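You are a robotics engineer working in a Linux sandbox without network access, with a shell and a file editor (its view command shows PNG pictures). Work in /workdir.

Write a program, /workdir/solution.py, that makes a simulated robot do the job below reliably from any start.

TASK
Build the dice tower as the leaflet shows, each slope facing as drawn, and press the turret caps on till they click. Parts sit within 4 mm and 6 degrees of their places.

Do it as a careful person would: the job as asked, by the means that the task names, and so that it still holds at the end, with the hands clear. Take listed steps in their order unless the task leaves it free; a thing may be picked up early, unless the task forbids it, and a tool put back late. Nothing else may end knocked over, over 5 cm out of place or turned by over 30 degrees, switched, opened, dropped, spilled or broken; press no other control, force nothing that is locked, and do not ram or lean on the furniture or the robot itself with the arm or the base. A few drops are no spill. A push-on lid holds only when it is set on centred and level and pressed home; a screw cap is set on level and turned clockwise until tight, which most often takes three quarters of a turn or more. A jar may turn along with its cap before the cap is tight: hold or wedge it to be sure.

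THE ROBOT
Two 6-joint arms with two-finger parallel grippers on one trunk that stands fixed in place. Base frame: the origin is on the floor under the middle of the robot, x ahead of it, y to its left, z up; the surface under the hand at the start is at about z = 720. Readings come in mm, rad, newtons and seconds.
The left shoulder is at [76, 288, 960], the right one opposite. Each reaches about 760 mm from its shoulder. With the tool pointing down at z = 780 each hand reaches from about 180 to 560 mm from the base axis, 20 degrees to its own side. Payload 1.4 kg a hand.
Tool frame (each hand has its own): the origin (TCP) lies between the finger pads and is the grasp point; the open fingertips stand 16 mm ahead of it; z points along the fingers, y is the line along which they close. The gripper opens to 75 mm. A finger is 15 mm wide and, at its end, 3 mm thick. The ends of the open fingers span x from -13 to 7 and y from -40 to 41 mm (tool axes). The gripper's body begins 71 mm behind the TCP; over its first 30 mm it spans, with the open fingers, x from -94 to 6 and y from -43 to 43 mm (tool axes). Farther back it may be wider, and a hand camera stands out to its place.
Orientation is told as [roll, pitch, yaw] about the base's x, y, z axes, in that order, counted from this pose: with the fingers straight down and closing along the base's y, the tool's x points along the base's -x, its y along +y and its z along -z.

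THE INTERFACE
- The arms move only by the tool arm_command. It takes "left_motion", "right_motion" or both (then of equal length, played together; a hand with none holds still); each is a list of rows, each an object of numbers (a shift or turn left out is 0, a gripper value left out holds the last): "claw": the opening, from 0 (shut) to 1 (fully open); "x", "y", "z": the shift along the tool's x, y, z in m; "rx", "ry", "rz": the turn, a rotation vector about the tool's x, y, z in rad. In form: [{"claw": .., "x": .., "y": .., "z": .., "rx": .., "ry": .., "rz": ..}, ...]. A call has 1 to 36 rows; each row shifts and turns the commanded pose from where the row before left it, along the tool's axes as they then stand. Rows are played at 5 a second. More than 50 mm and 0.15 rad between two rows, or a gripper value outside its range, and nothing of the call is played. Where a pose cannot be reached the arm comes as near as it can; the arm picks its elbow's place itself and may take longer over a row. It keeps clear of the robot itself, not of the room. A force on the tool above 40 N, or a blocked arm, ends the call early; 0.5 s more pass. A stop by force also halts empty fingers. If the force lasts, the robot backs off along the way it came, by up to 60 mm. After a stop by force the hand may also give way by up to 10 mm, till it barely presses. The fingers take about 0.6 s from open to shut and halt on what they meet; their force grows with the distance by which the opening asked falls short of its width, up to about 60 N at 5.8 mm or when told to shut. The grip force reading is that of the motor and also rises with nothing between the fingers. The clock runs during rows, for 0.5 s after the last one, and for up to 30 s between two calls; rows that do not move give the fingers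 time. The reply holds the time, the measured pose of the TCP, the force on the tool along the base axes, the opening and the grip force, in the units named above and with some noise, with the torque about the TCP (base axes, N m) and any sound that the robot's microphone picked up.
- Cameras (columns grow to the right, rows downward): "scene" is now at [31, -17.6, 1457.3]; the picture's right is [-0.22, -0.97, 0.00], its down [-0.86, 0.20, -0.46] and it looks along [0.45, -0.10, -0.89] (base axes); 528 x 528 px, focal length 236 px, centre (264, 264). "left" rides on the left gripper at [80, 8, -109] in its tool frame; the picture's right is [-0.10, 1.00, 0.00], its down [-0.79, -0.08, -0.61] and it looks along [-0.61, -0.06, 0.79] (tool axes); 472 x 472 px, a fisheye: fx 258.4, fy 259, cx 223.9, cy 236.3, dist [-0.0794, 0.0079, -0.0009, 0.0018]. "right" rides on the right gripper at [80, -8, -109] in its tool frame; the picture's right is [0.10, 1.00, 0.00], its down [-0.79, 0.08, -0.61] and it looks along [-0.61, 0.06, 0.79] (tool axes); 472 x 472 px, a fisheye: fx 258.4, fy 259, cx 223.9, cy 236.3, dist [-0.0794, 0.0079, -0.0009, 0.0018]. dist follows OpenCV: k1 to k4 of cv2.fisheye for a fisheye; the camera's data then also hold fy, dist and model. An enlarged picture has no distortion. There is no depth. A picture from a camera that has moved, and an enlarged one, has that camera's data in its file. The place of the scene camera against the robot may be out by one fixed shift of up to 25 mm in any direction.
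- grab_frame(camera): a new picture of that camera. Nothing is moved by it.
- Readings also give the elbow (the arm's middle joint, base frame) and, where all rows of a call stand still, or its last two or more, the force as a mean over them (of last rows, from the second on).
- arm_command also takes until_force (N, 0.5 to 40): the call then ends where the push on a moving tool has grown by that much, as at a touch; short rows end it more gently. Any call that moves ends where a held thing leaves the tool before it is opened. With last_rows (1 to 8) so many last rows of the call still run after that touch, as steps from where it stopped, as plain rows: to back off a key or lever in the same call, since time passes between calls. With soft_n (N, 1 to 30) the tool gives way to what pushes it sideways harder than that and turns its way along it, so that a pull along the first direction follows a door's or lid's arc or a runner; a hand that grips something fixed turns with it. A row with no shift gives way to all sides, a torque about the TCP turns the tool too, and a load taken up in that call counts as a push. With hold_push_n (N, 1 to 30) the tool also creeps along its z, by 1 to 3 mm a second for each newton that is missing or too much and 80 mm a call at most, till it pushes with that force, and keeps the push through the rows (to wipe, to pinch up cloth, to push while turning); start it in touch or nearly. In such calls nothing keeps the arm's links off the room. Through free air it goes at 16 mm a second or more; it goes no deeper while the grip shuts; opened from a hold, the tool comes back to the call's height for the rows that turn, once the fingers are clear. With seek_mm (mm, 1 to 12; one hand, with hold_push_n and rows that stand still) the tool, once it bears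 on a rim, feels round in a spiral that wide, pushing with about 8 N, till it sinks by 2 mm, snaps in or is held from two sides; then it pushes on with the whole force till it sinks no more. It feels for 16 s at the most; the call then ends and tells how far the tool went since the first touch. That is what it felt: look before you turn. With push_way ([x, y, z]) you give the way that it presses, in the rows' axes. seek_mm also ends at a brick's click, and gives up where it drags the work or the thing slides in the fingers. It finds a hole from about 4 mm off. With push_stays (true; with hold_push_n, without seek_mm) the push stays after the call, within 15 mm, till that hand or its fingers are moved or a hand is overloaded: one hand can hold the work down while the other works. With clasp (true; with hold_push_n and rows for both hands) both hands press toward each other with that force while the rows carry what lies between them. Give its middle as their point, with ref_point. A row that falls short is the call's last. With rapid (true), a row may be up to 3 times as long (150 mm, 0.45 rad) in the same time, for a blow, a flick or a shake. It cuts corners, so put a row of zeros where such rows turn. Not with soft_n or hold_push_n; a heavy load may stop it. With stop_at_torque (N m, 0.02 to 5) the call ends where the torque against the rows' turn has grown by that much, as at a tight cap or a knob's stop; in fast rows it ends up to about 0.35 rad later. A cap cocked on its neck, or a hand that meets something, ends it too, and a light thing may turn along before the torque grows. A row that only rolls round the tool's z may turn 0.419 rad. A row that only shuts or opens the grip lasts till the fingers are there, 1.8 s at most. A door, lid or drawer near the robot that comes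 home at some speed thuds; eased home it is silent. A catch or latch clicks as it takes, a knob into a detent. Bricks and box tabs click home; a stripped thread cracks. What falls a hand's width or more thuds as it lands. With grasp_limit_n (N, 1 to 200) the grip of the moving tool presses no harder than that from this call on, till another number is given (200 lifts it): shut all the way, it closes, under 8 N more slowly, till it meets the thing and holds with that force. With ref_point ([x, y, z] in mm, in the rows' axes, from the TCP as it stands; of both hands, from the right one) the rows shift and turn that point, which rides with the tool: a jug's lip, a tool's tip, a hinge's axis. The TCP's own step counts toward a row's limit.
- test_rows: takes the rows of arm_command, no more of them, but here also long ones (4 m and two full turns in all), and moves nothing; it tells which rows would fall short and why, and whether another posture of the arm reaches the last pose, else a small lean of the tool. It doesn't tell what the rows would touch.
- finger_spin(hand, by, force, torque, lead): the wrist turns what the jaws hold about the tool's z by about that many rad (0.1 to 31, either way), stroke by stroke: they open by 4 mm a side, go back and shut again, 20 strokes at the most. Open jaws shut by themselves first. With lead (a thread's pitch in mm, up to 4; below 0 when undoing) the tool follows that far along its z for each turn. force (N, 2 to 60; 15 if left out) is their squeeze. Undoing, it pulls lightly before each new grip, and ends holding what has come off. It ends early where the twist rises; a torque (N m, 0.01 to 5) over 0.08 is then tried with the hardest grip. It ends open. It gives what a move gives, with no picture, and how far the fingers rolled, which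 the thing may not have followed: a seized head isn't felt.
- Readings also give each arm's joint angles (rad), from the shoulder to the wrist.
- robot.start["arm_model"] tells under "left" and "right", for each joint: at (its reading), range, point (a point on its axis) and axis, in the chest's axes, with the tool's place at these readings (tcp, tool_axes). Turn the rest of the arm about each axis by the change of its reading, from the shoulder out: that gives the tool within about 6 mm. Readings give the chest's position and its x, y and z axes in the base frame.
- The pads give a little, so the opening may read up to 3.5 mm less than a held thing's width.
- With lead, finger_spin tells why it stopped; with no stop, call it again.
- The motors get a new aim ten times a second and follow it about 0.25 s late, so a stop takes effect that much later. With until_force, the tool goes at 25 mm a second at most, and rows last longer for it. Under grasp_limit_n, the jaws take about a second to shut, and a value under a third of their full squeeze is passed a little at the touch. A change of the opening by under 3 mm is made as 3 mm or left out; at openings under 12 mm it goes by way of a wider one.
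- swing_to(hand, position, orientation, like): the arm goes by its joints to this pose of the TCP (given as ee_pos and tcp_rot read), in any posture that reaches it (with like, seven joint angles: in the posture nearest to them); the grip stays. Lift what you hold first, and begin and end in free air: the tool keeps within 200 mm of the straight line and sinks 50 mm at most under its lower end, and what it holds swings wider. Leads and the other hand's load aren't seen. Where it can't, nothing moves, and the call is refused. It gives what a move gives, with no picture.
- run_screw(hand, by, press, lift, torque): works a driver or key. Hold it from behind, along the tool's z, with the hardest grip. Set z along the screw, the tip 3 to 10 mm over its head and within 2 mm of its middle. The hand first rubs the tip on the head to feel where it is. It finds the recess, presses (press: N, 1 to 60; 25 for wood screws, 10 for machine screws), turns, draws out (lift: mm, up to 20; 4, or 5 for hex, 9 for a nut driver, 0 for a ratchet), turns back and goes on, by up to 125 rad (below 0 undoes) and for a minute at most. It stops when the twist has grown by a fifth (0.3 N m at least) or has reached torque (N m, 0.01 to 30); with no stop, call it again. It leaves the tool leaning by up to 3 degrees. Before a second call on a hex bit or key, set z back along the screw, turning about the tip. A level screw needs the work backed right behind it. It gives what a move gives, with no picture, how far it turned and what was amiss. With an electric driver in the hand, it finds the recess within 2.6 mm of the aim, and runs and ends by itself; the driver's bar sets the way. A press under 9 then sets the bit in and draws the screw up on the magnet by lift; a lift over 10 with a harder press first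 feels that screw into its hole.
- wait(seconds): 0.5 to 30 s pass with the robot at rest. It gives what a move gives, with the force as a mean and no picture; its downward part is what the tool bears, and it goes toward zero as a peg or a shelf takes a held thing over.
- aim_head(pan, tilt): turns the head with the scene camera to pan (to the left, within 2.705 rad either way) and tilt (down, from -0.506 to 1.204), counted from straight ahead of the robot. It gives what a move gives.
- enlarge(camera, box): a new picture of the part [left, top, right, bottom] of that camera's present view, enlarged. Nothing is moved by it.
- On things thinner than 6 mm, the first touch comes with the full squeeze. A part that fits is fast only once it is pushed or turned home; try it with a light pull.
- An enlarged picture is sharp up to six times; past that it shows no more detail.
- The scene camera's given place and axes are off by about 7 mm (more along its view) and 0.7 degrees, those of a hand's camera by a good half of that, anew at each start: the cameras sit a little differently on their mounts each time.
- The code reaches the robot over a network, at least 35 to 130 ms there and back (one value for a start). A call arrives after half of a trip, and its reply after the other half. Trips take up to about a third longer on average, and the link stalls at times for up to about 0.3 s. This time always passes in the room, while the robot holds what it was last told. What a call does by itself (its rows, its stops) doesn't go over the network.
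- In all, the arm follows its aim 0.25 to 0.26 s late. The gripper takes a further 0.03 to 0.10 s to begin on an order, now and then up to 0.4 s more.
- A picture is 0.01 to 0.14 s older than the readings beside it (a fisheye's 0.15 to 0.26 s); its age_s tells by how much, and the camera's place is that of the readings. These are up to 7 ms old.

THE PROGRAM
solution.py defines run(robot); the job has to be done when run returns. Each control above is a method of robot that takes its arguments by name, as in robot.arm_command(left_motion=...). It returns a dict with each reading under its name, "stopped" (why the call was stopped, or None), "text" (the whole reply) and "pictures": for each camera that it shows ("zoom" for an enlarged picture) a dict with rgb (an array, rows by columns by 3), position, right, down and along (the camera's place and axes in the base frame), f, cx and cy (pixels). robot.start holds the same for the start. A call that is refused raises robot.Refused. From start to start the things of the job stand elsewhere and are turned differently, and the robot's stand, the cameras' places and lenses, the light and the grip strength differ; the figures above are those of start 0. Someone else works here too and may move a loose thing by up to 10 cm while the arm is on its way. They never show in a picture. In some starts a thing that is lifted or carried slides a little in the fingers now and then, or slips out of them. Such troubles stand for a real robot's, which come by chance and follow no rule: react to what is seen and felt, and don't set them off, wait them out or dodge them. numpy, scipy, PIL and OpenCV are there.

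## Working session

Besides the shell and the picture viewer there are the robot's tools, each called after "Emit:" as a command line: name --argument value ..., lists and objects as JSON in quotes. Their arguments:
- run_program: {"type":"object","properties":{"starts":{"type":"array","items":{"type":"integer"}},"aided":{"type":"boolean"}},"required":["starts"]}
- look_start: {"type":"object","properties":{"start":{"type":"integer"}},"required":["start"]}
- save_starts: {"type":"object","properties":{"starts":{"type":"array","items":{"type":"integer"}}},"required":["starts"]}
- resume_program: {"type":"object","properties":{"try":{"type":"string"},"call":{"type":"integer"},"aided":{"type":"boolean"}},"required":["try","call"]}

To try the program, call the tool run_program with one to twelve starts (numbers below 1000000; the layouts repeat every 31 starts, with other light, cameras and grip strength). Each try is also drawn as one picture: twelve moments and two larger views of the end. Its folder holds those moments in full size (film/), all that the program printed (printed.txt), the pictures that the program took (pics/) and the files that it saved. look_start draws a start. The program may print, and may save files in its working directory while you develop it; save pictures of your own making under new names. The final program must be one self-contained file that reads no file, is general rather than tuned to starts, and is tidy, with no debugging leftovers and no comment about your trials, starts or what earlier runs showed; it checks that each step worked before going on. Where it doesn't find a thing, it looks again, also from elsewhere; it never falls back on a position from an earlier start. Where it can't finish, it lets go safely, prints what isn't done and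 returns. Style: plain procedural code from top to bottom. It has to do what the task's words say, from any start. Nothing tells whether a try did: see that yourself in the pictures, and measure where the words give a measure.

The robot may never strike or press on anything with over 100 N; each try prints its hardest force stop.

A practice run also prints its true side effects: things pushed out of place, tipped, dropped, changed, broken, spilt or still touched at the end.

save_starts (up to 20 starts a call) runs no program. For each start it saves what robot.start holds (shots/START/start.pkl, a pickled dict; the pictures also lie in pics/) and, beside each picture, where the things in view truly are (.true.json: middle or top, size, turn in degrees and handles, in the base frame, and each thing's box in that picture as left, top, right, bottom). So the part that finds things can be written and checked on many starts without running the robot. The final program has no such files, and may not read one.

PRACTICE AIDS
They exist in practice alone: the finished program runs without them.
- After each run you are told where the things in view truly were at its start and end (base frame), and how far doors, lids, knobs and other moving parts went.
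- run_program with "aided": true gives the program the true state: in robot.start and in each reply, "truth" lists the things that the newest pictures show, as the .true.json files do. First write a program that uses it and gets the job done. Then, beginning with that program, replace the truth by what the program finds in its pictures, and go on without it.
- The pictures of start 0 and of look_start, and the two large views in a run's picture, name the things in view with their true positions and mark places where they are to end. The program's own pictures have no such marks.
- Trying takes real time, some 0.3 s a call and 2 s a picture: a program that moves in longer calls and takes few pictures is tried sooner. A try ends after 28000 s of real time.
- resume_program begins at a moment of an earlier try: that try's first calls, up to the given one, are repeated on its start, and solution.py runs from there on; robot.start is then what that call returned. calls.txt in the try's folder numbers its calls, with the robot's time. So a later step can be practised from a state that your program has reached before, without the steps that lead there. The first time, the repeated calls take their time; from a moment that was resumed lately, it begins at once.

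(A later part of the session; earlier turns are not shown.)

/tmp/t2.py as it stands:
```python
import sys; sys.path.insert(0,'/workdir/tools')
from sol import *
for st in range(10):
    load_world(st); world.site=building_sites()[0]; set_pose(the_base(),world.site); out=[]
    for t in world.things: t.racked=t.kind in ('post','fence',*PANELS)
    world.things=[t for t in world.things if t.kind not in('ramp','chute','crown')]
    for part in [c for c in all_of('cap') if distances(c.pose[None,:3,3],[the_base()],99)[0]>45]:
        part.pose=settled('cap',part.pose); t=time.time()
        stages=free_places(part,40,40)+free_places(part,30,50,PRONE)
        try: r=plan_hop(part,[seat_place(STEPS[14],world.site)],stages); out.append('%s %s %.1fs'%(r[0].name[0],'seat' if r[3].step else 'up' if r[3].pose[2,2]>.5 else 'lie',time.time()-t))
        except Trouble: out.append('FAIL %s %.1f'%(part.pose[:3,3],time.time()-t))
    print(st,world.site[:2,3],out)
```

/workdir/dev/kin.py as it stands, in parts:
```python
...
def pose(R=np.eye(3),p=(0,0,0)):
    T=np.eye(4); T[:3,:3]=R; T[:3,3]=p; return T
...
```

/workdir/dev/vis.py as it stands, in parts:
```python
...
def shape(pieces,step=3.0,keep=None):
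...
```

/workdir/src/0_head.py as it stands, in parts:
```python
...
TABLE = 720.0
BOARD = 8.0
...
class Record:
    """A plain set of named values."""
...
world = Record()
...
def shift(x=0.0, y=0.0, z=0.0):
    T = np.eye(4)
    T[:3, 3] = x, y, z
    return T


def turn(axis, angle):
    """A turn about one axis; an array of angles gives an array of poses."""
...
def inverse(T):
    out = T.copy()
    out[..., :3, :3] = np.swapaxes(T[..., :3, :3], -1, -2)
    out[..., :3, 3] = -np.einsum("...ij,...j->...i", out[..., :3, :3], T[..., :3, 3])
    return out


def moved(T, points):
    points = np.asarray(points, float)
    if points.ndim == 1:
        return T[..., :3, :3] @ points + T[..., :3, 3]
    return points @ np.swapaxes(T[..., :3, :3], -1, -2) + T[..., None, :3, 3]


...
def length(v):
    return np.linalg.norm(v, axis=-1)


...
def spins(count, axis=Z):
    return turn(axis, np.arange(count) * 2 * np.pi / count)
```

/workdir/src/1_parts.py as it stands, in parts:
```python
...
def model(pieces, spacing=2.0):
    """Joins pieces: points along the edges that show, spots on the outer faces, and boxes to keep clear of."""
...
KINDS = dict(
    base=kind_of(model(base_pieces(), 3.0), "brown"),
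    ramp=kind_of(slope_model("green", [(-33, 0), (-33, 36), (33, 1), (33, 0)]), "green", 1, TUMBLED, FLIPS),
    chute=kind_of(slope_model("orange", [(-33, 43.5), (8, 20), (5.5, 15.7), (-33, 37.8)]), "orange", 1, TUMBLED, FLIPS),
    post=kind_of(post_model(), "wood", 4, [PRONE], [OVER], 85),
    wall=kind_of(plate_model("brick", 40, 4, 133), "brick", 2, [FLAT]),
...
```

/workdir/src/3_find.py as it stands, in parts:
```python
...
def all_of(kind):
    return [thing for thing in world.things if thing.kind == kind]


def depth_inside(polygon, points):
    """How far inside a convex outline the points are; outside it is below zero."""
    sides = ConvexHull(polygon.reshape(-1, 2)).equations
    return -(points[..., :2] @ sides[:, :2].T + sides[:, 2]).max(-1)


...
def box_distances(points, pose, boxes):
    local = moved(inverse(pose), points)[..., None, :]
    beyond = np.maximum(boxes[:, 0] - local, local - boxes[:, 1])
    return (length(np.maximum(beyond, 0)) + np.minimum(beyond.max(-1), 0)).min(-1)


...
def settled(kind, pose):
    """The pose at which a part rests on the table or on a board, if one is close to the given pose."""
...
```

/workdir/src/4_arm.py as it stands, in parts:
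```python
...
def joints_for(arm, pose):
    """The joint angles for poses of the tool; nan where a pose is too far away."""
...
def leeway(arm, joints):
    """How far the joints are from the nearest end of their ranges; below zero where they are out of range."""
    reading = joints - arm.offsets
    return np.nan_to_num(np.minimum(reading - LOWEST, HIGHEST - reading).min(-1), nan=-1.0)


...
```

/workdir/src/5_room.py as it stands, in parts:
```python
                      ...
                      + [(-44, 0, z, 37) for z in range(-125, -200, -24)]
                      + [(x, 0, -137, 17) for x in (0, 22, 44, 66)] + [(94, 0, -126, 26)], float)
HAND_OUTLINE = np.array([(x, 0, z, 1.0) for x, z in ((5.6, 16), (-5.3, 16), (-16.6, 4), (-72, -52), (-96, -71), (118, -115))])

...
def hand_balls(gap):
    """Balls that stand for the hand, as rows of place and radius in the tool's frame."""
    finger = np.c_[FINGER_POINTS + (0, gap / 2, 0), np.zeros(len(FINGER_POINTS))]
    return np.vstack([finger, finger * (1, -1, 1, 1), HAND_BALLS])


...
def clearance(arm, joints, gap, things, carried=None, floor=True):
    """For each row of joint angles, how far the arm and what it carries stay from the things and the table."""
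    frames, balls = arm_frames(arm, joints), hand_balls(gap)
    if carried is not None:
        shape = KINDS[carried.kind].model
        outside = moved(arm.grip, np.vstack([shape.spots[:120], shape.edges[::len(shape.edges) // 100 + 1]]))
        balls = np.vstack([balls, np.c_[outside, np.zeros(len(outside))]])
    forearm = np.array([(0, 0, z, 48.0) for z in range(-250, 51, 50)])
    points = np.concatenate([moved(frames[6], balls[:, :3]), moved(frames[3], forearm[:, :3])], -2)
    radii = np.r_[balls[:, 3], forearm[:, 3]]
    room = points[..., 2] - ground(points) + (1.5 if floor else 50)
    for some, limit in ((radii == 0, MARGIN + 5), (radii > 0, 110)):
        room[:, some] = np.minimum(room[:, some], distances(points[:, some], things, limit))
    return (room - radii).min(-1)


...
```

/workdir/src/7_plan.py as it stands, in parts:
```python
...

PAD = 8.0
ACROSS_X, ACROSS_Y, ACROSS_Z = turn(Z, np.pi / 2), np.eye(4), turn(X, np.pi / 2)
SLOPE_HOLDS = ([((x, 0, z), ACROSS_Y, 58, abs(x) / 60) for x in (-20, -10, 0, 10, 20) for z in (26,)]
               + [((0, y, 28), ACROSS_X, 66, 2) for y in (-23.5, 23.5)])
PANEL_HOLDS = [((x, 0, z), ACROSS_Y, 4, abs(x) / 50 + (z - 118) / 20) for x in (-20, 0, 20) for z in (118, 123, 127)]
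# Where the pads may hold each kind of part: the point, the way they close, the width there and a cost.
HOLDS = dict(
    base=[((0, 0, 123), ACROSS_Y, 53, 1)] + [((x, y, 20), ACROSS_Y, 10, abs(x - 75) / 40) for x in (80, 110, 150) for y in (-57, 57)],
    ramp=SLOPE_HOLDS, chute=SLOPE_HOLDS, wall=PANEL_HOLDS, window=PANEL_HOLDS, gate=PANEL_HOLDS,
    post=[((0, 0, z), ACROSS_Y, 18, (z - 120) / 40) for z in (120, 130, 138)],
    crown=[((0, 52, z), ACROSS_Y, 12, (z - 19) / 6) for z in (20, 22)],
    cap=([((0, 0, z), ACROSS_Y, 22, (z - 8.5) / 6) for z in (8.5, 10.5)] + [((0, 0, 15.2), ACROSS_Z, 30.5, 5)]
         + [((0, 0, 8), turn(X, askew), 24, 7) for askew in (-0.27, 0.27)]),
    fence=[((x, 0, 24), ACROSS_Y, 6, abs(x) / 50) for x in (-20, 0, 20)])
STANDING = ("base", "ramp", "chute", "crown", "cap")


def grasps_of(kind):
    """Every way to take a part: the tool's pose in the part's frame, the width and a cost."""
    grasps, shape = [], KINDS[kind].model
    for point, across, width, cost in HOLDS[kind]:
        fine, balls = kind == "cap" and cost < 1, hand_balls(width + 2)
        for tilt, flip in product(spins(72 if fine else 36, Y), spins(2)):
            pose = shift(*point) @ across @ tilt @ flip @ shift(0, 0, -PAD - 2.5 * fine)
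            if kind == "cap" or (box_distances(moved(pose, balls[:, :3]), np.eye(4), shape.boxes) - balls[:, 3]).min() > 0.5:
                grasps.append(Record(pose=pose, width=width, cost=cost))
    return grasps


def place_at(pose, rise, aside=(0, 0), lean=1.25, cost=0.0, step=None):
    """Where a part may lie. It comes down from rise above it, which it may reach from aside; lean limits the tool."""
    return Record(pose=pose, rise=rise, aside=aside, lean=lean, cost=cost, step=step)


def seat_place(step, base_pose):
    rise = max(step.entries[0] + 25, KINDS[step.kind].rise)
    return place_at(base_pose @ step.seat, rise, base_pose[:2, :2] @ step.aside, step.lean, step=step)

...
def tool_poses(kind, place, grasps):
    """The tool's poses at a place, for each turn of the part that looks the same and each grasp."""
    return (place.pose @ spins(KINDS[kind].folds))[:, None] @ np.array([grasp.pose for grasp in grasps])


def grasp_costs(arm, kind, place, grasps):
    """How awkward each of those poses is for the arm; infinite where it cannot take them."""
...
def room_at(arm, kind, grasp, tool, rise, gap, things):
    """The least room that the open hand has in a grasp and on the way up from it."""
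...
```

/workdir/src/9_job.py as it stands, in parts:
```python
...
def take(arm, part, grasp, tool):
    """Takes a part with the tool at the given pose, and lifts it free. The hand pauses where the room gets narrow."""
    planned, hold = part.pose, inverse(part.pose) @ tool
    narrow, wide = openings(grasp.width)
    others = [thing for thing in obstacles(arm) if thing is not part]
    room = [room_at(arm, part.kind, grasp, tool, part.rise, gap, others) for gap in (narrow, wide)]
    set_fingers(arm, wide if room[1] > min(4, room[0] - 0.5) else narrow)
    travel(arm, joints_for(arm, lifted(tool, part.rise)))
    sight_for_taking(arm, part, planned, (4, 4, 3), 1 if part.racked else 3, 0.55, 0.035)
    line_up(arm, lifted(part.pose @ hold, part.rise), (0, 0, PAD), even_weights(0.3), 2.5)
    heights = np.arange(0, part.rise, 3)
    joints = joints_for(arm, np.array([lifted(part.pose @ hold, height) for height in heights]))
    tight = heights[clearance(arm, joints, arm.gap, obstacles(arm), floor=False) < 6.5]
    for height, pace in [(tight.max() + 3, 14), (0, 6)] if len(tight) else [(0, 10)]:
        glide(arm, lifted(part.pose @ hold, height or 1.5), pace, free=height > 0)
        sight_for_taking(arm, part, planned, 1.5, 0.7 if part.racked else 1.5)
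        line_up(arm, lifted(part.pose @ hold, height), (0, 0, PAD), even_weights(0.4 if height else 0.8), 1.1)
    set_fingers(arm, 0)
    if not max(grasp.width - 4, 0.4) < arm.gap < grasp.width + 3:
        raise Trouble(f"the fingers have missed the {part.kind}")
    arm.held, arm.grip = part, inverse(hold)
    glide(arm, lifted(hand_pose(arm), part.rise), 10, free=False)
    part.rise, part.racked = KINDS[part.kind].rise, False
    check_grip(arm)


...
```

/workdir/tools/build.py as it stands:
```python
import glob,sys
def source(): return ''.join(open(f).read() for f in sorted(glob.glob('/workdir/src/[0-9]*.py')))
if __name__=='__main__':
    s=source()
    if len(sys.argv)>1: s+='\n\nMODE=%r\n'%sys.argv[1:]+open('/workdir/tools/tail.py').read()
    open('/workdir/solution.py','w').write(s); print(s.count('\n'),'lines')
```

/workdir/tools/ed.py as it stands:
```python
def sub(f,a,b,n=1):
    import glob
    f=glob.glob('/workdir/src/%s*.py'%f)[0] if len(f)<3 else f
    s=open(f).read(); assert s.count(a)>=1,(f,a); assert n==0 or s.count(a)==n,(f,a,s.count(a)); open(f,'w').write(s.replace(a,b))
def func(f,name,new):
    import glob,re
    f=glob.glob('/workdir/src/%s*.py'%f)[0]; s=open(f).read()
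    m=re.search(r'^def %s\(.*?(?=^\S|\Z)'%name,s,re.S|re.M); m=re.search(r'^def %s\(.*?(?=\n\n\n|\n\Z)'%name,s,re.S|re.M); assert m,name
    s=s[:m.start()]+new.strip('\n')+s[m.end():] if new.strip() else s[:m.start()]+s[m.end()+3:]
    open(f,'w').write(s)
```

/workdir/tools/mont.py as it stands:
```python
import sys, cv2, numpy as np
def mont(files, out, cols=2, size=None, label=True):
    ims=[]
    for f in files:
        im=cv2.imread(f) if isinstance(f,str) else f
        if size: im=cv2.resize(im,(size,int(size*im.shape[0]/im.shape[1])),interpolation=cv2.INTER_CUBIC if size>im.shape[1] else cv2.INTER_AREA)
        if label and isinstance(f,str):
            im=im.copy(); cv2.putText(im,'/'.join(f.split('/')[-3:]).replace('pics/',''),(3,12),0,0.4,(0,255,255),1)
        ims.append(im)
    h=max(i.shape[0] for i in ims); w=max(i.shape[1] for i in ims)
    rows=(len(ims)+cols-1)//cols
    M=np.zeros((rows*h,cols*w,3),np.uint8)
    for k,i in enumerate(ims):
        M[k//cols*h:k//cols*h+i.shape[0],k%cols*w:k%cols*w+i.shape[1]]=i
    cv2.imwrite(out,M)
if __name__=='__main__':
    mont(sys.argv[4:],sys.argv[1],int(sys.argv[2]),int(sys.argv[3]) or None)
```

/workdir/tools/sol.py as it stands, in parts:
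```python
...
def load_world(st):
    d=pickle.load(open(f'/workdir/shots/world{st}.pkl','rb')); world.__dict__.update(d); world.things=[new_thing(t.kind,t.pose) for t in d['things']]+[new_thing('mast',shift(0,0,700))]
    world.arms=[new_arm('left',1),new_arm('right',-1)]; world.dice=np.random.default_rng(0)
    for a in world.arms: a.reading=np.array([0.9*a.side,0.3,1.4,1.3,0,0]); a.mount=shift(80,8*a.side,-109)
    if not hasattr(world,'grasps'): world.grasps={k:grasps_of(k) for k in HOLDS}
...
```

```bash
cd /workdir/tools && cat > /tmp/t3.py <<'E'
import sys; sys.path.insert(0,'/workdir/tools')
from sol import *
for st,xy in ((5,(740,340)),(8,(599,203)),(9,(688,437))):
    load_world(st); part=min(all_of('cap'),key=lambda c:length(c.pose[:2,3]-xy)); part.pose=settled('cap',part.pose)
    world.things=[t for t in world.things if t.kind not in('ramp','chute','crown','base')]
    G=world.grasps['cap']; pl=place_at(part.pose,part.rise); things=[t for t in world.things if t is not part]; arm=world.arms[0]
    c=grasp_costs(arm,'cap',pl,G); T=tool_poses('cap',pl,G); print(st,'axis',part.pose[:3,2],np.isfinite(c).sum())
    for k in np.argsort(c.ravel())[:5]:
        s,g=np.unravel_index(k,c.shape)
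        if np.isfinite(c[s,g]): print(g,G[g].width,'z',T[s,g][:3,2],'x',T[s,g][:3,0],round(c[s,g],1),'room %.1f'%room_at(arm,'cap',G[g],T[s,g],55,G[g].width+5,things),joints_for(arm,T[s,g]))
    J=joints_for(arm,T.reshape(-1,4,4)); ok=(leeway(arm,J)>0.03)&(np.abs(T[...,2,1]).ravel()<.1); lean=np.degrees(np.arccos(-T[...,2,2].ravel()))
    W=np.tile([g.width for g in G],12)
    for w in set(W): 
        if (ok&(W==w)).any(): print('  width',w,'least lean',lean[ok&(W==w)].min())
E
python3 /tmp/t3.py
```

```text
5 axis [ 0.16 -0.99  0.  ] 0
  width 30.5 least lean 49.99999999999996
8 axis [-0.17 -0.99  0.  ] 54
293 30.5 z [ 0.34 -0.06 -0.94] x [-0.93  0.16 -0.34] 5.1 room -1.0 [-0.21  1.19  0.95  0.66 -0.01 -0.04]
299 30.5 z [ 0.34 -0.06 -0.94] x [-0.93  0.16 -0.34] 5.1 room -1.0 [-0.21  1.19  0.95  0.66 -0.01 -0.04]
305 30.5 z [ 0.34 -0.06 -0.94] x [-0.93  0.16 -0.34] 5.1 room -1.0 [-0.21  1.19  0.95  0.66 -0.01 -0.04]
317 30.5 z [ 0.34 -0.06 -0.94] x [-0.93  0.16 -0.34] 5.1 room -1.0 [-0.21  1.19  0.95  0.66 -0.01 -0.04]
323 30.5 z [ 0.34 -0.06 -0.94] x [-0.93  0.16 -0.34] 5.1 room -1.0 [-0.21  1.19  0.95  0.66 -0.01 -0.04]
  width 24.0 least lean 9.999999999944551
  width 30.5 least lean 19.999999999999975
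9 axis [-0.77  0.64  0.  ] 0
  width 24.0 least lean 49.999999999944734
  width 22.0 least lean 54.99999999994267
  width 30.5 least lean 39.999999999999964/tmp/t3.py:11: RuntimeWarning: invalid value encountered in arccos
  J=joints_for(arm,T.reshape(-1,4,4)); ok=(leeway(arm,J)>0.03)&(np.abs(T[...,2,1]).ravel()<.1); lean=np.degrees(np.arccos(-T[...,2,2].ravel()))
```

```bash
cd /workdir/tools && python3 - <<'E'
from ed import *
s=open('/workdir/src/7_plan.py').read(); i=s.index('PAD = 8.0'); j=s.index('def place_at')
open('/workdir/src/7_plan.py','w').write(s[:i]+'''PAD = 8.0
ACROSS = {X: turn(Z, np.pi / 2), Y: np.eye(4), Z: turn(X, np.pi / 2)}


def hold(point, width, cost, across=ACROSS[Y], pad=PAD, tilts=range(0, 360, 10)):
    """A point of a part that may lie between the pads, pad ahead of the TCP, with the tool tilted by these degrees."""
    poses = shift(*point) @ across @ turn(Y, np.radians(tilts))[:, None] @ spins(2) @ shift(0, 0, -pad)
    return [Record(pose=pose, width=width, cost=cost) for pose in poses.reshape(-1, 4, 4)]


SLOPE_HOLDS = ([hold((x, 0, 26), 58, abs(x) / 60) for x in (-20, -10, 0, 10, 20)]
               + [hold((0, y, 28), 66, 3, ACROSS[X]) for y in (-23.5, 23.5)])
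PANEL_HOLDS = [hold((x, 0, z), 4, abs(x) / 50 + (z - 118) / 20) for x in (-20, 0, 20) for z in (118, 123, 127)]
HOLDS = dict(
    base=[hold((0, 0, 123), 53, 1)] + [hold((x, y, 20), 10, abs(x - 75) / 40) for x in (80, 110, 150) for y in (-57, 57)],
    ramp=SLOPE_HOLDS, chute=SLOPE_HOLDS, wall=PANEL_HOLDS, window=PANEL_HOLDS, gate=PANEL_HOLDS,
    post=[hold((0, 0, z), 18, (z - 120) / 40) for z in (120, 130, 138)],
    crown=[hold((0, 52, z), 12, (z - 19) / 6) for z in (20, 22)],
    cap=([hold((0, 0, z), 22, (z - 8.5) / 6, pad=10.5, tilts=range(90, 271, 5)) for z in (8.5, 10.5)]
         + [hold((0, 0, 15.2), 30.5, 5, ACROSS[Z], 11, np.arange(0, 30, 2.5))]
         + [hold((0, 0, 8), 24, 7, turn(X, askew), 10.5, range(90, 271, 5)) for askew in (-0.27, 0.27)]),
    fence=[hold((x, 0, 24), 6, abs(x) / 50) for x in (-20, 0, 20)])
STANDING = ("base", "ramp", "chute", "crown", "cap")


def grasps_of(kind):
    """The grasps in which the hand keeps clear of the part: the tool's pose in the part's frame, a width and a cost."""
    grasps = []
    for grasp in sum(HOLDS[kind], []):
        balls = hand_balls(grasp.width + 2)
        room = box_distances(moved(grasp.pose, balls[:, :3]), np.eye(4), KINDS[kind].model.boxes) - balls[:, 3]
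        if kind == "cap" or room.min() > 0.5:
            grasps.append(grasp)
    return grasps


'''+s[j:])
sub('5','+ [(94, 0, -126, 26)], float)','+ [(92, y, -125, 20) for y in (-9, 9)], float)')
sub('5','(118, -115)','(106, -111)')
sub('9','planned, hold = part.pose','planned, held_at = part.pose'); sub('9','part.pose @ hold,','part.pose @ held_at,',0); sub('9','inverse(hold)','inverse(held_at)')
E
python3 /tmp/t3.py 2>/dev/null; python3 /tmp/t2.py
```

```text
5 axis [ 0.16 -0.99  0.  ] 3
167 30.5 z [ 0.78  0.13 -0.61] x [-0.6  -0.1  -0.79] 5.9 room -1.0 [ 0.01  1.36  0.84  0.03 -0.12 -0.09]
165 30.5 z [ 0.76  0.13 -0.64] x [-0.63 -0.11 -0.77] 5.9 room 33.0 [ 0.01  1.4   0.73  0.15 -0.12 -0.1 ]
163 30.5 z [ 0.73  0.12 -0.68] x [-0.67 -0.11 -0.74] 6.7 room 33.0 [ 0.02  1.46  0.58  0.28 -0.11 -0.1 ]
  width 30.5 least lean 47.5
8 axis [-0.17 -0.99  0.  ] 30
165 30.5 z [ 0.34 -0.06 -0.94] x [-0.93  0.16 -0.34] 5.1 room -1.0 [-0.21  1.18  0.96  0.66 -0.01 -0.04]
167 30.5 z [ 0.38 -0.06 -0.92] x [-0.91  0.15 -0.38] 5.2 room -1.0 [-0.21  1.12  1.07  0.56 -0.01 -0.04]
169 30.5 z [ 0.42 -0.07 -0.91] x [-0.89  0.15 -0.42] 5.2 room -1.0 [-0.21  1.08  1.17  0.46 -0.02 -0.04]
163 30.5 z [ 0.3  -0.05 -0.95] x [-0.94  0.16 -0.3 ] 5.2 room -1.0 [-0.21  1.24  0.82  0.78 -0.01 -0.04]
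171 30.5 z [ 0.46 -0.08 -0.89] x [-0.87  0.15 -0.46] 5.2 room -1.0 [-0.21  1.04  1.26  0.36 -0.02 -0.04]
  width 24.0 least lean 9.999999999944551
  width 30.5 least lean 14.999999999999996
9 axis [-0.77  0.64  0.  ] 9
158 30.5 z [ 0.47  0.57 -0.68] x [-0.43 -0.52 -0.74] 5.8 room 33.0 [ 0.13  1.3   0.88  0.29 -0.53 -0.56]
160 30.5 z [ 0.45  0.54 -0.71] x [-0.45 -0.54 -0.71] 5.8 room 33.0 [ 0.13  1.33  0.79  0.39 -0.5  -0.57]
156 30.5 z [ 0.49  0.59 -0.64] x [-0.41 -0.49 -0.77] 5.8 room 33.0 [ 0.12  1.27  0.96  0.2  -0.55 -0.55]
154 30.5 z [ 0.51  0.61 -0.61] x [-0.39 -0.47 -0.79] 5.9 room -1.0 [ 0.11  1.25  1.03  0.11 -0.58 -0.53]
162 30.5 z [ 0.43  0.52 -0.74] x [-0.47 -0.57 -0.68] 6.1 room 33.0 [ 0.14  1.37  0.67  0.5  -0.47 -0.59]
  width 24.0 least lean 44.999999999944734
  width 22.0 least lean 54.99999999994266
  width 30.5 least lean 40.000000000000014
0 [380. -70.] ['l lie 1.3s', 'l lie 1.3s', 'l up 1.2s']
1 [420. -50.] ['r up 1.2s', 'l lie 1.1s', 'r up 1.1s', 'l lie 1.1s']
2 [ 380. -110.] ['r up 1.7s', 'r lie 1.3s', 'r seat 1.1s', 'l up 1.1s']
3 [380. -70.] ['l lie 1.4s', 'l up 1.6s', 'l lie 1.5s', 'l up 1.4s']
4 [380. -70.] ['l lie 1.2s', 'l up 1.1s', 'l lie 1.1s', 'l up 1.1s']
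5 [380. -90.] ['l lie 1.1s', 'l lie 1.0s', 'FAIL [639.53 192.35 731.  ] 1.0', 'l lie 1.1s']
6 [380. -10.] ['l up 1.3s', 'l lie 1.3s', 'l up 1.4s', 'l lie 1.2s']
7 [380. -70.] ['l lie 1.1s', 'l up 1.0s', 'l up 1.0s', 'l lie 1.1s']
8 [ 380. -150.] ['l up 1.0s', 'FAIL [598.73 203.38 731.  ] 1.3', 'l lie 1.2s', 'l lie 1.2s']
9 [360. -70.] ['l lie 1.0s', 'l up 1.2s', 'l up 1.3s', 'l up 1.2s']
```

```bash
cd /workdir/tools && python3 - <<'E'
from ed import *
func('3','ground','''
def ground(points, inset=0):
    """The height of the table or board under the points, with the boards taken as smaller by an inset."""
    on_board = np.zeros(np.shape(points)[:-1], bool)
    for board in world.boards:
        on_board |= depth_inside(board, points) > inset
    return TABLE + BOARD * on_board
''')
sub('5','ground(points) + (1.5','ground(points, 6) + (1.5')
E
sed -i 's/((5,(740,340)),(8,(599,203)),(9,(688,437)))/((5,(640,192)),(8,(599,203)))/; s/print(st,.axis./print(st,world.boards[1].ravel(),"axis"/' /tmp/t3.py; python3 /tmp/t3.py 2>/dev/null
```

```text
5 [314. 168. 598. 168. 598. 424. 314. 424.] axis [ 0.84 -0.55  0.  ] 0
  width 30.5 least lean 79.99999999999996
8 [310.  64. 590.  64. 590. 320. 310. 320.] axis [-0.17 -0.99  0.  ] 30
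165 30.5 z [ 0.34 -0.06 -0.94] x [-0.93  0.16 -0.34] 5.1 room 23.7 [-0.21  1.18  0.96  0.66 -0.01 -0.04]
167 30.5 z [ 0.38 -0.06 -0.92] x [-0.91  0.15 -0.38] 5.2 room 22.2 [-0.21  1.12  1.07  0.56 -0.01 -0.04]
169 30.5 z [ 0.42 -0.07 -0.91] x [-0.89  0.15 -0.42] 5.2 room 20.8 [-0.21  1.08  1.17  0.46 -0.02 -0.04]
163 30.5 z [ 0.3  -0.05 -0.95] x [-0.94  0.16 -0.3 ] 5.2 room 25.0 [-0.21  1.24  0.82  0.78 -0.01 -0.04]
171 30.5 z [ 0.46 -0.08 -0.89] x [-0.87  0.15 -0.46] 5.2 room 19.3 [-0.21  1.04  1.26  0.36 -0.02 -0.04]
  width 24.0 least lean 9.999999999944551
  width 30.5 least lean 14.999999999999996
```

```bash
cd /workdir/tools && python3 - <<'E'
from ed import *
sub('7','tilts=range(90, 271, 5)','tilts=range(35, 330, 5)'); sub('7','10.5, range(90, 271, 5)','10.5, range(40, 330, 10)')
E
python3 /tmp/t2.py | grep -c FAIL; cd /workdir; python3 tools/build.py 'steps=range(17)'
```

```text
0
2020 lines
```

Emit:
run_program --starts '[0,1,2,3,4,5,8,9]' --aided true

```text
start 0: the program ran to its end; ended at 1195 s after 673 calls; force stops 0; side effects: none; picture: runs/016_start0/film.png
truly, at the start (base frame, mm): dice tower base middle [489.0, -139.0, 792.0], turned -96.0 degrees; dice ramp middle [275.0, 116.0, 750.0], turned -111.0 degrees; dice chute middle [539.0, 379.0, 742.0], turned 117.0 degrees; dice chute middle [289.0, -110.0, 742.0], turned 1.0 degrees; corner post middle [296.0, -352.0, 813.0], turned -85.0 degrees; corner post middle [300.0, -407.0, 813.0], turned -85.0 degrees; corner post middle [304.0, -462.0, 813.0], turned -85.0 degrees; corner post middle [309.0, -517.0, 813.0], turned -85.0 degrees; wall panel middle [475.0, -338.0, 794.0], turned 5.0 degrees; wall panel middle [484.0, -448.0, 794.0], turned 5.0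 degrees; gate panel middle [488.0, -502.0, 794.0], turned 5.0 degrees; window panel middle [479.0, -393.0, 794.0], turned 5.0 degrees; tower crown middle [561.0, 169.0, 739.0], turned 80.0 degrees; end fence middle [364.0, -387.0, 745.0], turned -85.0 degrees; turret cap middle [375.0, -83.0, 731.0], turned 178.0 degrees; turret cap middle [426.0, 151.0, 739.0], turned 17.0 degrees
truly, at the end (base frame, mm): dice tower base middle [451.0, -85.0, 792.0], turned -13.0 degrees; dice ramp middle [390.0, -71.0, 765.0], turned -14.0 degrees; dice chute middle [391.0, -71.0, 809.0], turned 167.0 degrees; dice chute middle [390.0, -72.0, 853.0], turned -12.0 degrees; corner post middle [446.0, -38.0, 814.0], turned 77.0 degrees; corner post middle [357.0, -17.0, 813.0], turned -13.0 degrees; corner post middle [424.0, -125.0, 813.0], turned -12.0 degrees; corner post middle [336.0, -105.0, 813.0], turned -13.0 degrees; wall panel middle [401.0, -28.0, 809.0], turned -13.0 degrees; wall panel middle [484.0, -448.0, 794.0], turned 5.0 degrees; gate panel middle [488.0, -502.0, 794.0], turned 5.0 degrees; window panel middle [479.0, -393.0, 794.0], turned 5.0 degrees; tower crown middle [561.0, 169.0, 739.0], turned 80.0 degrees; end fence middle [364.0, -387.0, 745.0], turned -85.0 degrees; turret cap middle [263.0, -235.0, 735.0], turned 87.0 degrees; turret cap middle [426.0, 151.0, 739.0], turned -23.0 degrees
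the wall does not sit right
no way to take the wall
no way to take the wall
no way to take the wall
no way to take the wall
no way to take the wall
no way to take the wall
Stopped no way to take the wall
calls 673 sim 1194.3 real 3039 cpu 109

start 1: the program ran to its end; ended at 2193 s after 1268 calls; force stops 0; side effects: none; picture: runs/016_start1/film.png
truly, at the start (base frame, mm): dice tower base middle [590.0, -96.0, 792.0], turned -87.0 degrees; dice ramp middle [419.0, -78.0, 742.0], turned 4.0 degrees; dice chute middle [575.0, 413.0, 742.0], turned 43.0 degrees; dice chute middle [344.0, -202.0, 742.0], turned 55.0 degrees; corner post middle [366.0, -332.0, 813.0], turned -100.0 degrees; corner post middle [356.0, -386.0, 813.0], turned -100.0 degrees; corner post middle [346.0, -440.0, 813.0], turned -100.0 degrees; corner post middle [337.0, -495.0, 813.0], turned -100.0 degrees; wall panel middle [543.0, -364.0, 794.0], turned -10.0 degrees; wall panel middle [524.0, -472.0, 794.0], turned -10.0 degrees; gate panel middle [514.0, -526.0, 794.0], turned -10.0 degrees; window panel middle [533.0, -418.0, 794.0], turned -10.0 degrees; tower crown middle [585.0, 124.0, 741.0], turned -104.0 degrees; end fence middle [423.0, -383.0, 745.0], turned -100.0 degrees; turret cap middle [313.0, 14.0, 731.0], turned -174.0 degrees; turret cap middle [420.0, 189.0, 739.0], turned 144.0 degrees
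truly, at the end (base frame, mm): dice tower base middle [492.0, -63.0, 792.0], turned -12.0 degrees; dice ramp middle [431.0, -49.0, 765.0], turned -13.0 degrees; dice chute middle [432.0, -50.0, 853.0], turned -12.0 degrees; dice chute middle [431.0, -50.0, 809.0], turned 166.0 degrees; corner post middle [485.0, -15.0, 813.0], turned -12.0 degrees; corner post middle [397.0, 4.0, 813.0], turned -12.0 degrees; corner post middle [466.0, -103.0, 813.0], turned -102.0 degrees; corner post middle [378.0, -84.0, 813.0], turned 77.0 degrees; wall panel middle [440.0, -6.0, 809.0], turned -12.0 degrees; wall panel middle [387.0, -40.0, 809.0], turned 78.0 degrees; gate panel middle [475.0, -59.0, 809.0], turned 78.0 degrees; window panel middle [421.0, -94.0, 809.0], turned -12.0 degrees; tower crown middle [431.0, -50.0, 891.0], turned -102.0 degrees; end fence middle [423.0, -383.0, 745.0], turned -100.0 degrees; turret cap middle [313.0, 14.0, 731.0], turned -174.0 degrees; turret cap middle [421.0, 192.0, 739.0], turned 54.0 degrees
the post does not sit right
the crown does not sit right
the crown does not sit right
the crown does not go into its place
no way to take the crown
the crown does not go into its place
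no way to take the crown
the crown does not sit right
Stopped the crown does not sit right
calls 1268 sim 2192.5 real 6193 cpu 188

start 2: the program ran to its end; ended at 2444 s after 1534 calls; force stops 0; side effects: tower window is still touched; picture: runs/016_start2/film.png
truly, at the start (base frame, mm): dice tower base middle [570.0, -188.0, 792.0], turned -91.0 degrees; dice ramp middle [373.0, -188.0, 742.0], turned -155.0 degrees; dice chute middle [710.0, 233.0, 742.0], turned -23.0 degrees; dice chute middle [351.0, 109.0, 750.0], turned -91.0 degrees; corner post middle [347.0, -408.0, 813.0], turned -87.0 degrees; corner post middle [350.0, -463.0, 813.0], turned -87.0 degrees; corner post middle [352.0, -518.0, 813.0], turned -87.0 degrees; corner post middle [355.0, -573.0, 813.0], turned -87.0 degrees; wall panel middle [527.0, -400.0, 794.0], turned 3.0 degrees; wall panel middle [532.0, -509.0, 794.0], turned 3.0 degrees; gate panel middle [535.0, -564.0, 794.0], turned 3.0 degrees; window panel middle [530.0, -455.0, 794.0], turned 3.0 degrees; tower crown middle [489.0, 51.0, 741.0], turned -91.0 degrees; end fence middle [414.0, -445.0, 745.0], turned -87.0 degrees; turret cap middle [275.0, 36.0, 735.0], turned -168.0 degrees; turret cap middle [457.0, 149.0, 743.0], turned -91.0 degrees
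truly, at the end (base frame, mm): dice tower base middle [460.0, -109.0, 792.0], turned -10.0 degrees; dice ramp middle [399.0, -98.0, 765.0], turned -12.0 degrees; dice chute middle [400.0, -98.0, 853.0], turned -10.0 degrees; dice chute middle [399.0, -97.0, 809.0], turned 169.0 degrees; corner post middle [451.0, -62.0, 813.0], turned -10.0 degrees; corner post middle [363.0, -45.0, 813.0], turned -10.0 degrees; corner post middle [501.0, -214.0, 729.0], turned 65.0 degrees; corner post middle [347.0, -134.0, 813.0], turned 80.0 degrees; wall panel middle [407.0, -53.0, 809.0], turned -11.0 degrees; wall panel middle [355.0, -89.0, 809.0], turned 80.0 degrees; gate panel middle [535.0, -564.0, 794.0], turned 3.0 degrees; window panel middle [363.0, -141.0, 972.0], turned -13.0 degrees; tower crown middle [490.0, 54.0, 741.0], turned -92.0 degrees; end fence middle [414.0, -445.0, 745.0], turned -87.0 degrees; turret cap middle [275.0, 36.0, 735.0], turned -168.0 degrees; turret cap middle [459.0, 153.0, 743.0], turned -92.0 degrees
the left arm was stopped: stopped in row 8 (left hand): the held thing left the tool; the commanded pose is now the measured one
the post does not sit right
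the post is not where it was
the left arm was stopped: stopped in row 7 (left hand): the arm was blocked (forearm on something outside); the commanded pose is now the measured one
the tower is not where it was
the tower is not where it was
no way to take the window
no way to take the window
no way to take the window
the window is not in the fingers as it was
Stopped the window is not in the fingers as it was
calls 1534 sim 2443.4 real 6903 cpu 196

start 3: the program ran to its end; ended at 683 s after 360 calls; force stops 0; side effects: none; picture: runs/016_start3/film.png
truly, at the start (base frame, mm): dice tower base middle [431.0, -51.0, 792.0], turned 171.0 degrees; dice ramp middle [489.0, 98.0, 742.0], turned 140.0 degrees; dice chute middle [418.0, 221.0, 750.0], turned 60.0 degrees; dice chute middle [250.0, 351.0, 750.0], turned -113.0 degrees; corner post middle [250.0, -245.0, 814.0], turned -96.0 degrees; corner post middle [243.0, -310.0, 813.0], turned -96.0 degrees; corner post middle [238.0, -364.0, 813.0], turned -96.0 degrees; corner post middle [233.0, -419.0, 813.0], turned -96.0 degrees; wall panel middle [428.0, -272.0, 794.0], turned -6.0 degrees; wall panel middle [417.0, -382.0, 794.0], turned -6.0 degrees; gate panel middle [412.0, -437.0, 794.0], turned -6.0 degrees; window panel middle [423.0, -327.0, 794.0], turned -6.0 degrees; tower crown middle [511.0, 455.0, 738.0], turned 30.0 degrees; end fence middle [310.0, -301.0, 745.0], turned -96.0 degrees; turret cap middle [360.0, 73.0, 731.0], turned 127.0 degrees; turret cap middle [375.0, 337.0, 743.0], turned -90.0 degrees
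truly, at the end (base frame, mm): dice tower base middle [435.0, -72.0, 792.0], turned -12.0 degrees; dice ramp middle [375.0, -59.0, 765.0], turned -13.0 degrees; dice chute middle [375.0, -59.0, 809.0], turned 169.0 degrees; dice chute middle [375.0, -60.0, 853.0], turned -12.0 degrees; corner post middle [256.0, -161.0, 729.0], turned -90.0 degrees; corner post middle [428.0, -25.0, 813.0], turned -102.0 degrees; corner post middle [238.0, -364.0, 813.0], turned -96.0 degrees; corner post middle [233.0, -419.0, 813.0], turned -96.0 degrees; wall panel middle [428.0, -272.0, 794.0], turned -6.0 degrees; wall panel middle [417.0, -382.0, 794.0], turned -6.0 degrees; gate panel middle [412.0, -437.0, 794.0], turned -6.0 degrees; window panel middle [422.0, -327.0, 794.0], turned -6.0 degrees; tower crown middle [511.0, 455.0, 738.0], turned 30.0 degrees; end fence middle [309.0, -301.0, 745.0], turned -96.0 degrees; turret cap middle [360.0, 73.0, 731.0], turned 127.0 degrees; turret cap middle [375.0, 337.0, 743.0], turned -90.0 degrees
the left arm was stopped: stopped in row 11 (left hand): the held thing left the tool; the commanded pose is now the measured one
the right arm was stopped: stopped in row 8 (right hand): the held thing left the tool; the commanded pose is now the measured one
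no way to take the post
no way to take the post
no way to take the post
no way to take the post
no way to take the post
no way to take the post
no way to take the post
Stopped no way to take the post
calls 360 sim 679.8 real 1573 cpu 78

start 4: the program ran to its end; ended at 530 s after 256 calls; force stops 0; side effects: none; picture: runs/016_start4/film.png
truly, at the start (base frame, mm): dice tower base middle [434.0, -51.0, 792.0], turned -158.0 degrees; dice ramp middle [248.0, 14.0, 742.0], turned 90.0 degrees; dice chute middle [236.0, 390.0, 750.0], turned 147.0 degrees; dice chute middle [536.0, 117.0, 742.0], turned -56.0 degrees; corner post middle [254.0, -259.0, 813.0], turned -93.0 degrees; corner post middle [251.0, -314.0, 813.0], turned -93.0 degrees; corner post middle [248.0, -369.0, 813.0], turned -93.0 degrees; corner post middle [245.0, -424.0, 813.0], turned -93.0 degrees; wall panel middle [434.0, -270.0, 794.0], turned -3.0 degrees; wall panel middle [427.0, -379.0, 794.0], turned -3.0 degrees; gate panel middle [424.0, -434.0, 794.0], turned -3.0 degrees; window panel middle [431.0, -325.0, 794.0], turned -3.0 degrees; tower crown middle [288.0, 184.0, 741.0], turned -83.0 degrees; end fence middle [317.0, -303.0, 745.0], turned -93.0 degrees; turret cap middle [434.0, 109.0, 731.0], turned 99.0 degrees; turret cap middle [364.0, 324.0, 743.0], turned -93.0 degrees
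truly, at the end (base frame, mm): dice tower base middle [437.0, -98.0, 792.0], turned -14.0 degrees; dice ramp middle [246.0, 46.0, 742.0], turned 92.0 degrees; dice chute middle [236.0, 390.0, 750.0], turned 147.0 degrees; dice chute middle [536.0, 117.0, 742.0], turned -56.0 degrees; corner post middle [254.0, -259.0, 813.0], turned -93.0 degrees; corner post middle [251.0, -314.0, 813.0], turned -93.0 degrees; corner post middle [248.0, -369.0, 813.0], turned -93.0 degrees; corner post middle [245.0, -424.0, 813.0], turned -93.0 degrees; wall panel middle [434.0, -270.0, 794.0], turned -3.0 degrees; wall panel middle [427.0, -379.0, 794.0], turned -3.0 degrees; gate panel middle [424.0, -434.0, 794.0], turned -3.0 degrees; window panel middle [431.0, -325.0, 794.0], turned -3.0 degrees; tower crown middle [288.0, 184.0, 741.0], turned -83.0 degrees; end fence middle [317.0, -303.0, 745.0], turned -93.0 degrees; turret cap middle [434.0, 109.0, 731.0], turned 99.0 degrees; turret cap middle [364.0, 324.0, 743.0], turned -93.0 degrees
the left arm was stopped: stopped in row 7 (left hand): the held thing left the tool; the commanded pose is now the measured one
the right arm was stopped: stopped in row 6 (right hand): the held thing left the tool; the commanded pose is now the measured one
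the right arm was stopped: stopped in row 9 (right hand): the held thing left the tool; the commanded pose is now the measured one
the ramp is not where it was
the ramp is not where it was
the ramp is not where it was
the ramp is not where it was
the ramp is not where it was
the ramp is not where it was
Stopped the ramp is not where it was
calls 256 sim 530.2 real 1037 cpu 92

start 5: the program ran to its end; ended at 1743 s after 892 calls; force stops 0; side effects: none; picture: runs/016_start5/film.png
truly, at the start (base frame, mm): dice tower base middle [589.0, -4.0, 792.0], turned 72.0 degrees; dice ramp middle [362.0, 478.0, 742.0], turned -176.0 degrees; dice chute middle [360.0, 305.0, 750.0], turned 169.0 degrees; dice chute middle [392.0, 69.0, 742.0], turned -22.0 degrees; corner post middle [343.0, -240.0, 813.0], turned -91.0 degrees; corner post middle [342.0, -295.0, 813.0], turned -91.0 degrees; corner post middle [341.0, -350.0, 813.0], turned -91.0 degrees; corner post middle [339.0, -405.0, 813.0], turned -91.0 degrees; wall panel middle [523.0, -244.0, 794.0], turned -1.0 degrees; wall panel middle [521.0, -354.0, 794.0], turned -1.0 degrees; gate panel middle [519.0, -409.0, 794.0], turned -1.0 degrees; window panel middle [522.0, -299.0, 794.0], turned -1.0 degrees; tower crown middle [553.0, 291.0, 741.0], turned 82.0 degrees; end fence middle [407.0, -281.0, 745.0], turned -91.0 degrees; turret cap middle [742.0, 326.0, 731.0], turned 0.0 degrees; turret cap middle [430.0, 350.0, 739.0], turned -30.0 degrees
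truly, at the end (base frame, mm): dice tower base middle [445.0, -100.0, 792.0], turned -13.0 degrees; dice ramp middle [385.0, -86.0, 765.0], turned -13.0 degrees; dice chute middle [385.0, -86.0, 853.0], turned -13.0 degrees; dice chute middle [384.0, -86.0, 809.0], turned 167.0 degrees; corner post middle [439.0, -52.0, 814.0], turned -13.0 degrees; corner post middle [351.0, -32.0, 813.0], turned -13.0 degrees; corner post middle [418.0, -143.0, 814.0], turned -13.0 degrees; corner post middle [330.0, -123.0, 814.0], turned 77.0 degrees; wall panel middle [395.0, -42.0, 809.0], turned -13.0 degrees; wall panel middle [341.0, -75.0, 809.0], turned 77.0 degrees; gate panel middle [429.0, -96.0, 810.0], turned 77.0 degrees; window panel middle [375.0, -133.0, 810.0], turned -13.0 degrees; tower crown middle [383.0, -95.0, 902.0], turned 77.0 degrees; end fence middle [407.0, -281.0, 745.0], turned -91.0 degrees; turret cap middle [742.0, 326.0, 731.0], turned 0.0 degrees; turret cap middle [432.0, 352.0, 739.0], turned 60.0 degrees
the post does not sit right
the wall does not sit right
the crown does not sit right
the right arm was stopped: stopped in row 7 (right hand): the held thing left the tool; the commanded pose is now the measured one
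solution.py:655: RuntimeWarning: invalid value encountered in cast
  return [(p[..., k] * scale + np.float32(view.centre[k] + 0.5)).astype(np.int32).clip(0, view.size[k] - 1) for k in (1, 0)]
a crown is missing
a crown is missing
the base is not to be seen
a crown is missing
a crown is missing
Stopped a crown is missing
calls 892 sim 1742.4 real 4286 cpu 231

start 8: the program ran to its end; ended at 745 s after 427 calls; force stops 0; side effects: none; picture: runs/016_start8/film.png
truly, at the start (base frame, mm): dice tower base middle [566.0, -147.0, 792.0], turned -89.0 degrees; dice ramp middle [375.0, -163.0, 742.0], turned -20.0 degrees; dice chute middle [444.0, 433.0, 742.0], turned -159.0 degrees; dice chute middle [349.0, 145.0, 750.0], turned -75.0 degrees; corner post middle [351.0, -342.0, 813.0], turned -91.0 degrees; corner post middle [351.0, -397.0, 813.0], turned -91.0 degrees; corner post middle [350.0, -452.0, 813.0], turned -91.0 degrees; corner post middle [349.0, -507.0, 813.0], turned -91.0 degrees; wall panel middle [531.0, -345.0, 794.0], turned -1.0 degrees; wall panel middle [530.0, -454.0, 794.0], turned -1.0 degrees; gate panel middle [529.0, -509.0, 794.0], turned -1.0 degrees; window panel middle [531.0, -400.0, 794.0], turned -1.0 degrees; tower crown middle [636.0, 64.0, 738.0], turned -179.0 degrees; end fence middle [416.0, -383.0, 745.0], turned -91.0 degrees; turret cap middle [337.0, -7.0, 731.0], turned -164.0 degrees; turret cap middle [505.0, 188.0, 739.0], turned 13.0 degrees
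truly, at the end (base frame, mm): dice tower base middle [436.0, -163.0, 792.0], turned -12.0 degrees; dice ramp middle [375.0, -149.0, 765.0], turned -14.0 degrees; dice chute middle [375.0, -150.0, 809.0], turned 166.0 degrees; dice chute middle [375.0, -149.0, 853.0], turned -14.0 degrees; corner post middle [351.0, -342.0, 813.0], turned -91.0 degrees; corner post middle [351.0, -397.0, 813.0], turned -91.0 degrees; corner post middle [350.0, -452.0, 813.0], turned -91.0 degrees; corner post middle [349.0, -507.0, 813.0], turned -91.0 degrees; wall panel middle [531.0, -345.0, 794.0], turned -1.0 degrees; wall panel middle [530.0, -454.0, 794.0], turned -1.0 degrees; gate panel middle [529.0, -509.0, 794.0], turned -1.0 degrees; window panel middle [531.0, -400.0, 794.0], turned -1.0 degrees; tower crown middle [636.0, 64.0, 738.0], turned -179.0 degrees; end fence middle [416.0, -383.0, 745.0], turned -91.0 degrees; turret cap middle [337.0, -7.0, 731.0], turned -164.0 degrees; turret cap middle [504.0, 191.0, 739.0], turned 103.0 degrees
the base is not where it was
the base is not where it was
the base is not in the fingers as it was
the left arm was stopped: stopped in row 9 (left hand): the held thing left the tool; the commanded pose is now the measured one
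the base is not where it was
the chute is not where it was
the chute is not where it was
the post is not where it was
the post is not where it was
the post is not where it was
the post is not where it was
the post is not where it was
the post is not where it was
the post is not where it was
Stopped the post is not where it was
calls 427 sim 744.7 real 1614 cpu 89

start 9: the program ran to its end; ended at 238 s after 112 calls; force stops 0; side effects: none; picture: runs/016_start9/film.png
truly, at the start (base frame, mm): dice tower base middle [539.0, 28.0, 792.0], turned 168.0 degrees; dice ramp middle [580.0, 504.0, 742.0], turned -74.0 degrees; dice chute middle [336.0, 35.0, 742.0], turned 39.0 degrees; dice chute middle [315.0, 375.0, 750.0], turned -140.0 degrees; corner post middle [337.0, -236.0, 813.0], turned -85.0 degrees; corner post middle [342.0, -290.0, 813.0], turned -85.0 degrees; corner post middle [347.0, -345.0, 813.0], turned -85.0 degrees; corner post middle [352.0, -400.0, 813.0], turned -85.0 degrees; wall panel middle [516.0, -219.0, 794.0], turned 5.0 degrees; wall panel middle [526.0, -329.0, 794.0], turned 5.0 degrees; gate panel middle [531.0, -384.0, 794.0], turned 5.0 degrees; window panel middle [521.0, -274.0, 794.0], turned 5.0 degrees; tower crown middle [510.0, 240.0, 741.0], turned -90.0 degrees; end fence middle [405.0, -270.0, 745.0], turned -85.0 degrees; turret cap middle [386.0, 187.0, 739.0], turned 87.0 degrees; turret cap middle [427.0, 343.0, 739.0], turned 97.0 degrees
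truly, at the end (base frame, mm): dice tower base middle [539.0, 28.0, 792.0], turned 168.0 degrees; dice ramp middle [580.0, 504.0, 742.0], turned -74.0 degrees; dice chute middle [336.0, 35.0, 742.0], turned 39.0 degrees; dice chute middle [315.0, 375.0, 750.0], turned -140.0 degrees; corner post middle [337.0, -236.0, 813.0], turned -85.0 degrees; corner post middle [342.0, -290.0, 813.0], turned -85.0 degrees; corner post middle [347.0, -345.0, 813.0], turned -85.0 degrees; corner post middle [352.0, -400.0, 813.0], turned -85.0 degrees; wall panel middle [516.0, -219.0, 794.0], turned 5.0 degrees; wall panel middle [526.0, -329.0, 794.0], turned 5.0 degrees; gate panel middle [531.0, -384.0, 794.0], turned 5.0 degrees; window panel middle [521.0, -274.0, 794.0], turned 5.0 degrees; tower crown middle [510.0, 240.0, 741.0], turned -90.0 degrees; end fence middle [405.0, -270.0, 745.0], turned -85.0 degrees; turret cap middle [386.0, 187.0, 739.0], turned 87.0 degrees; turret cap middle [427.0, 343.0, 739.0], turned 97.0 degrees
the chute is not where it was
the chute is not where it was
the chute is not where it was
the chute is not where it was
the chute is not where it was
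the chute is not where it was
the chute is not where it was
Stopped the chute is not where it was
calls 112 sim 237.5 real 494 cpu 60
```

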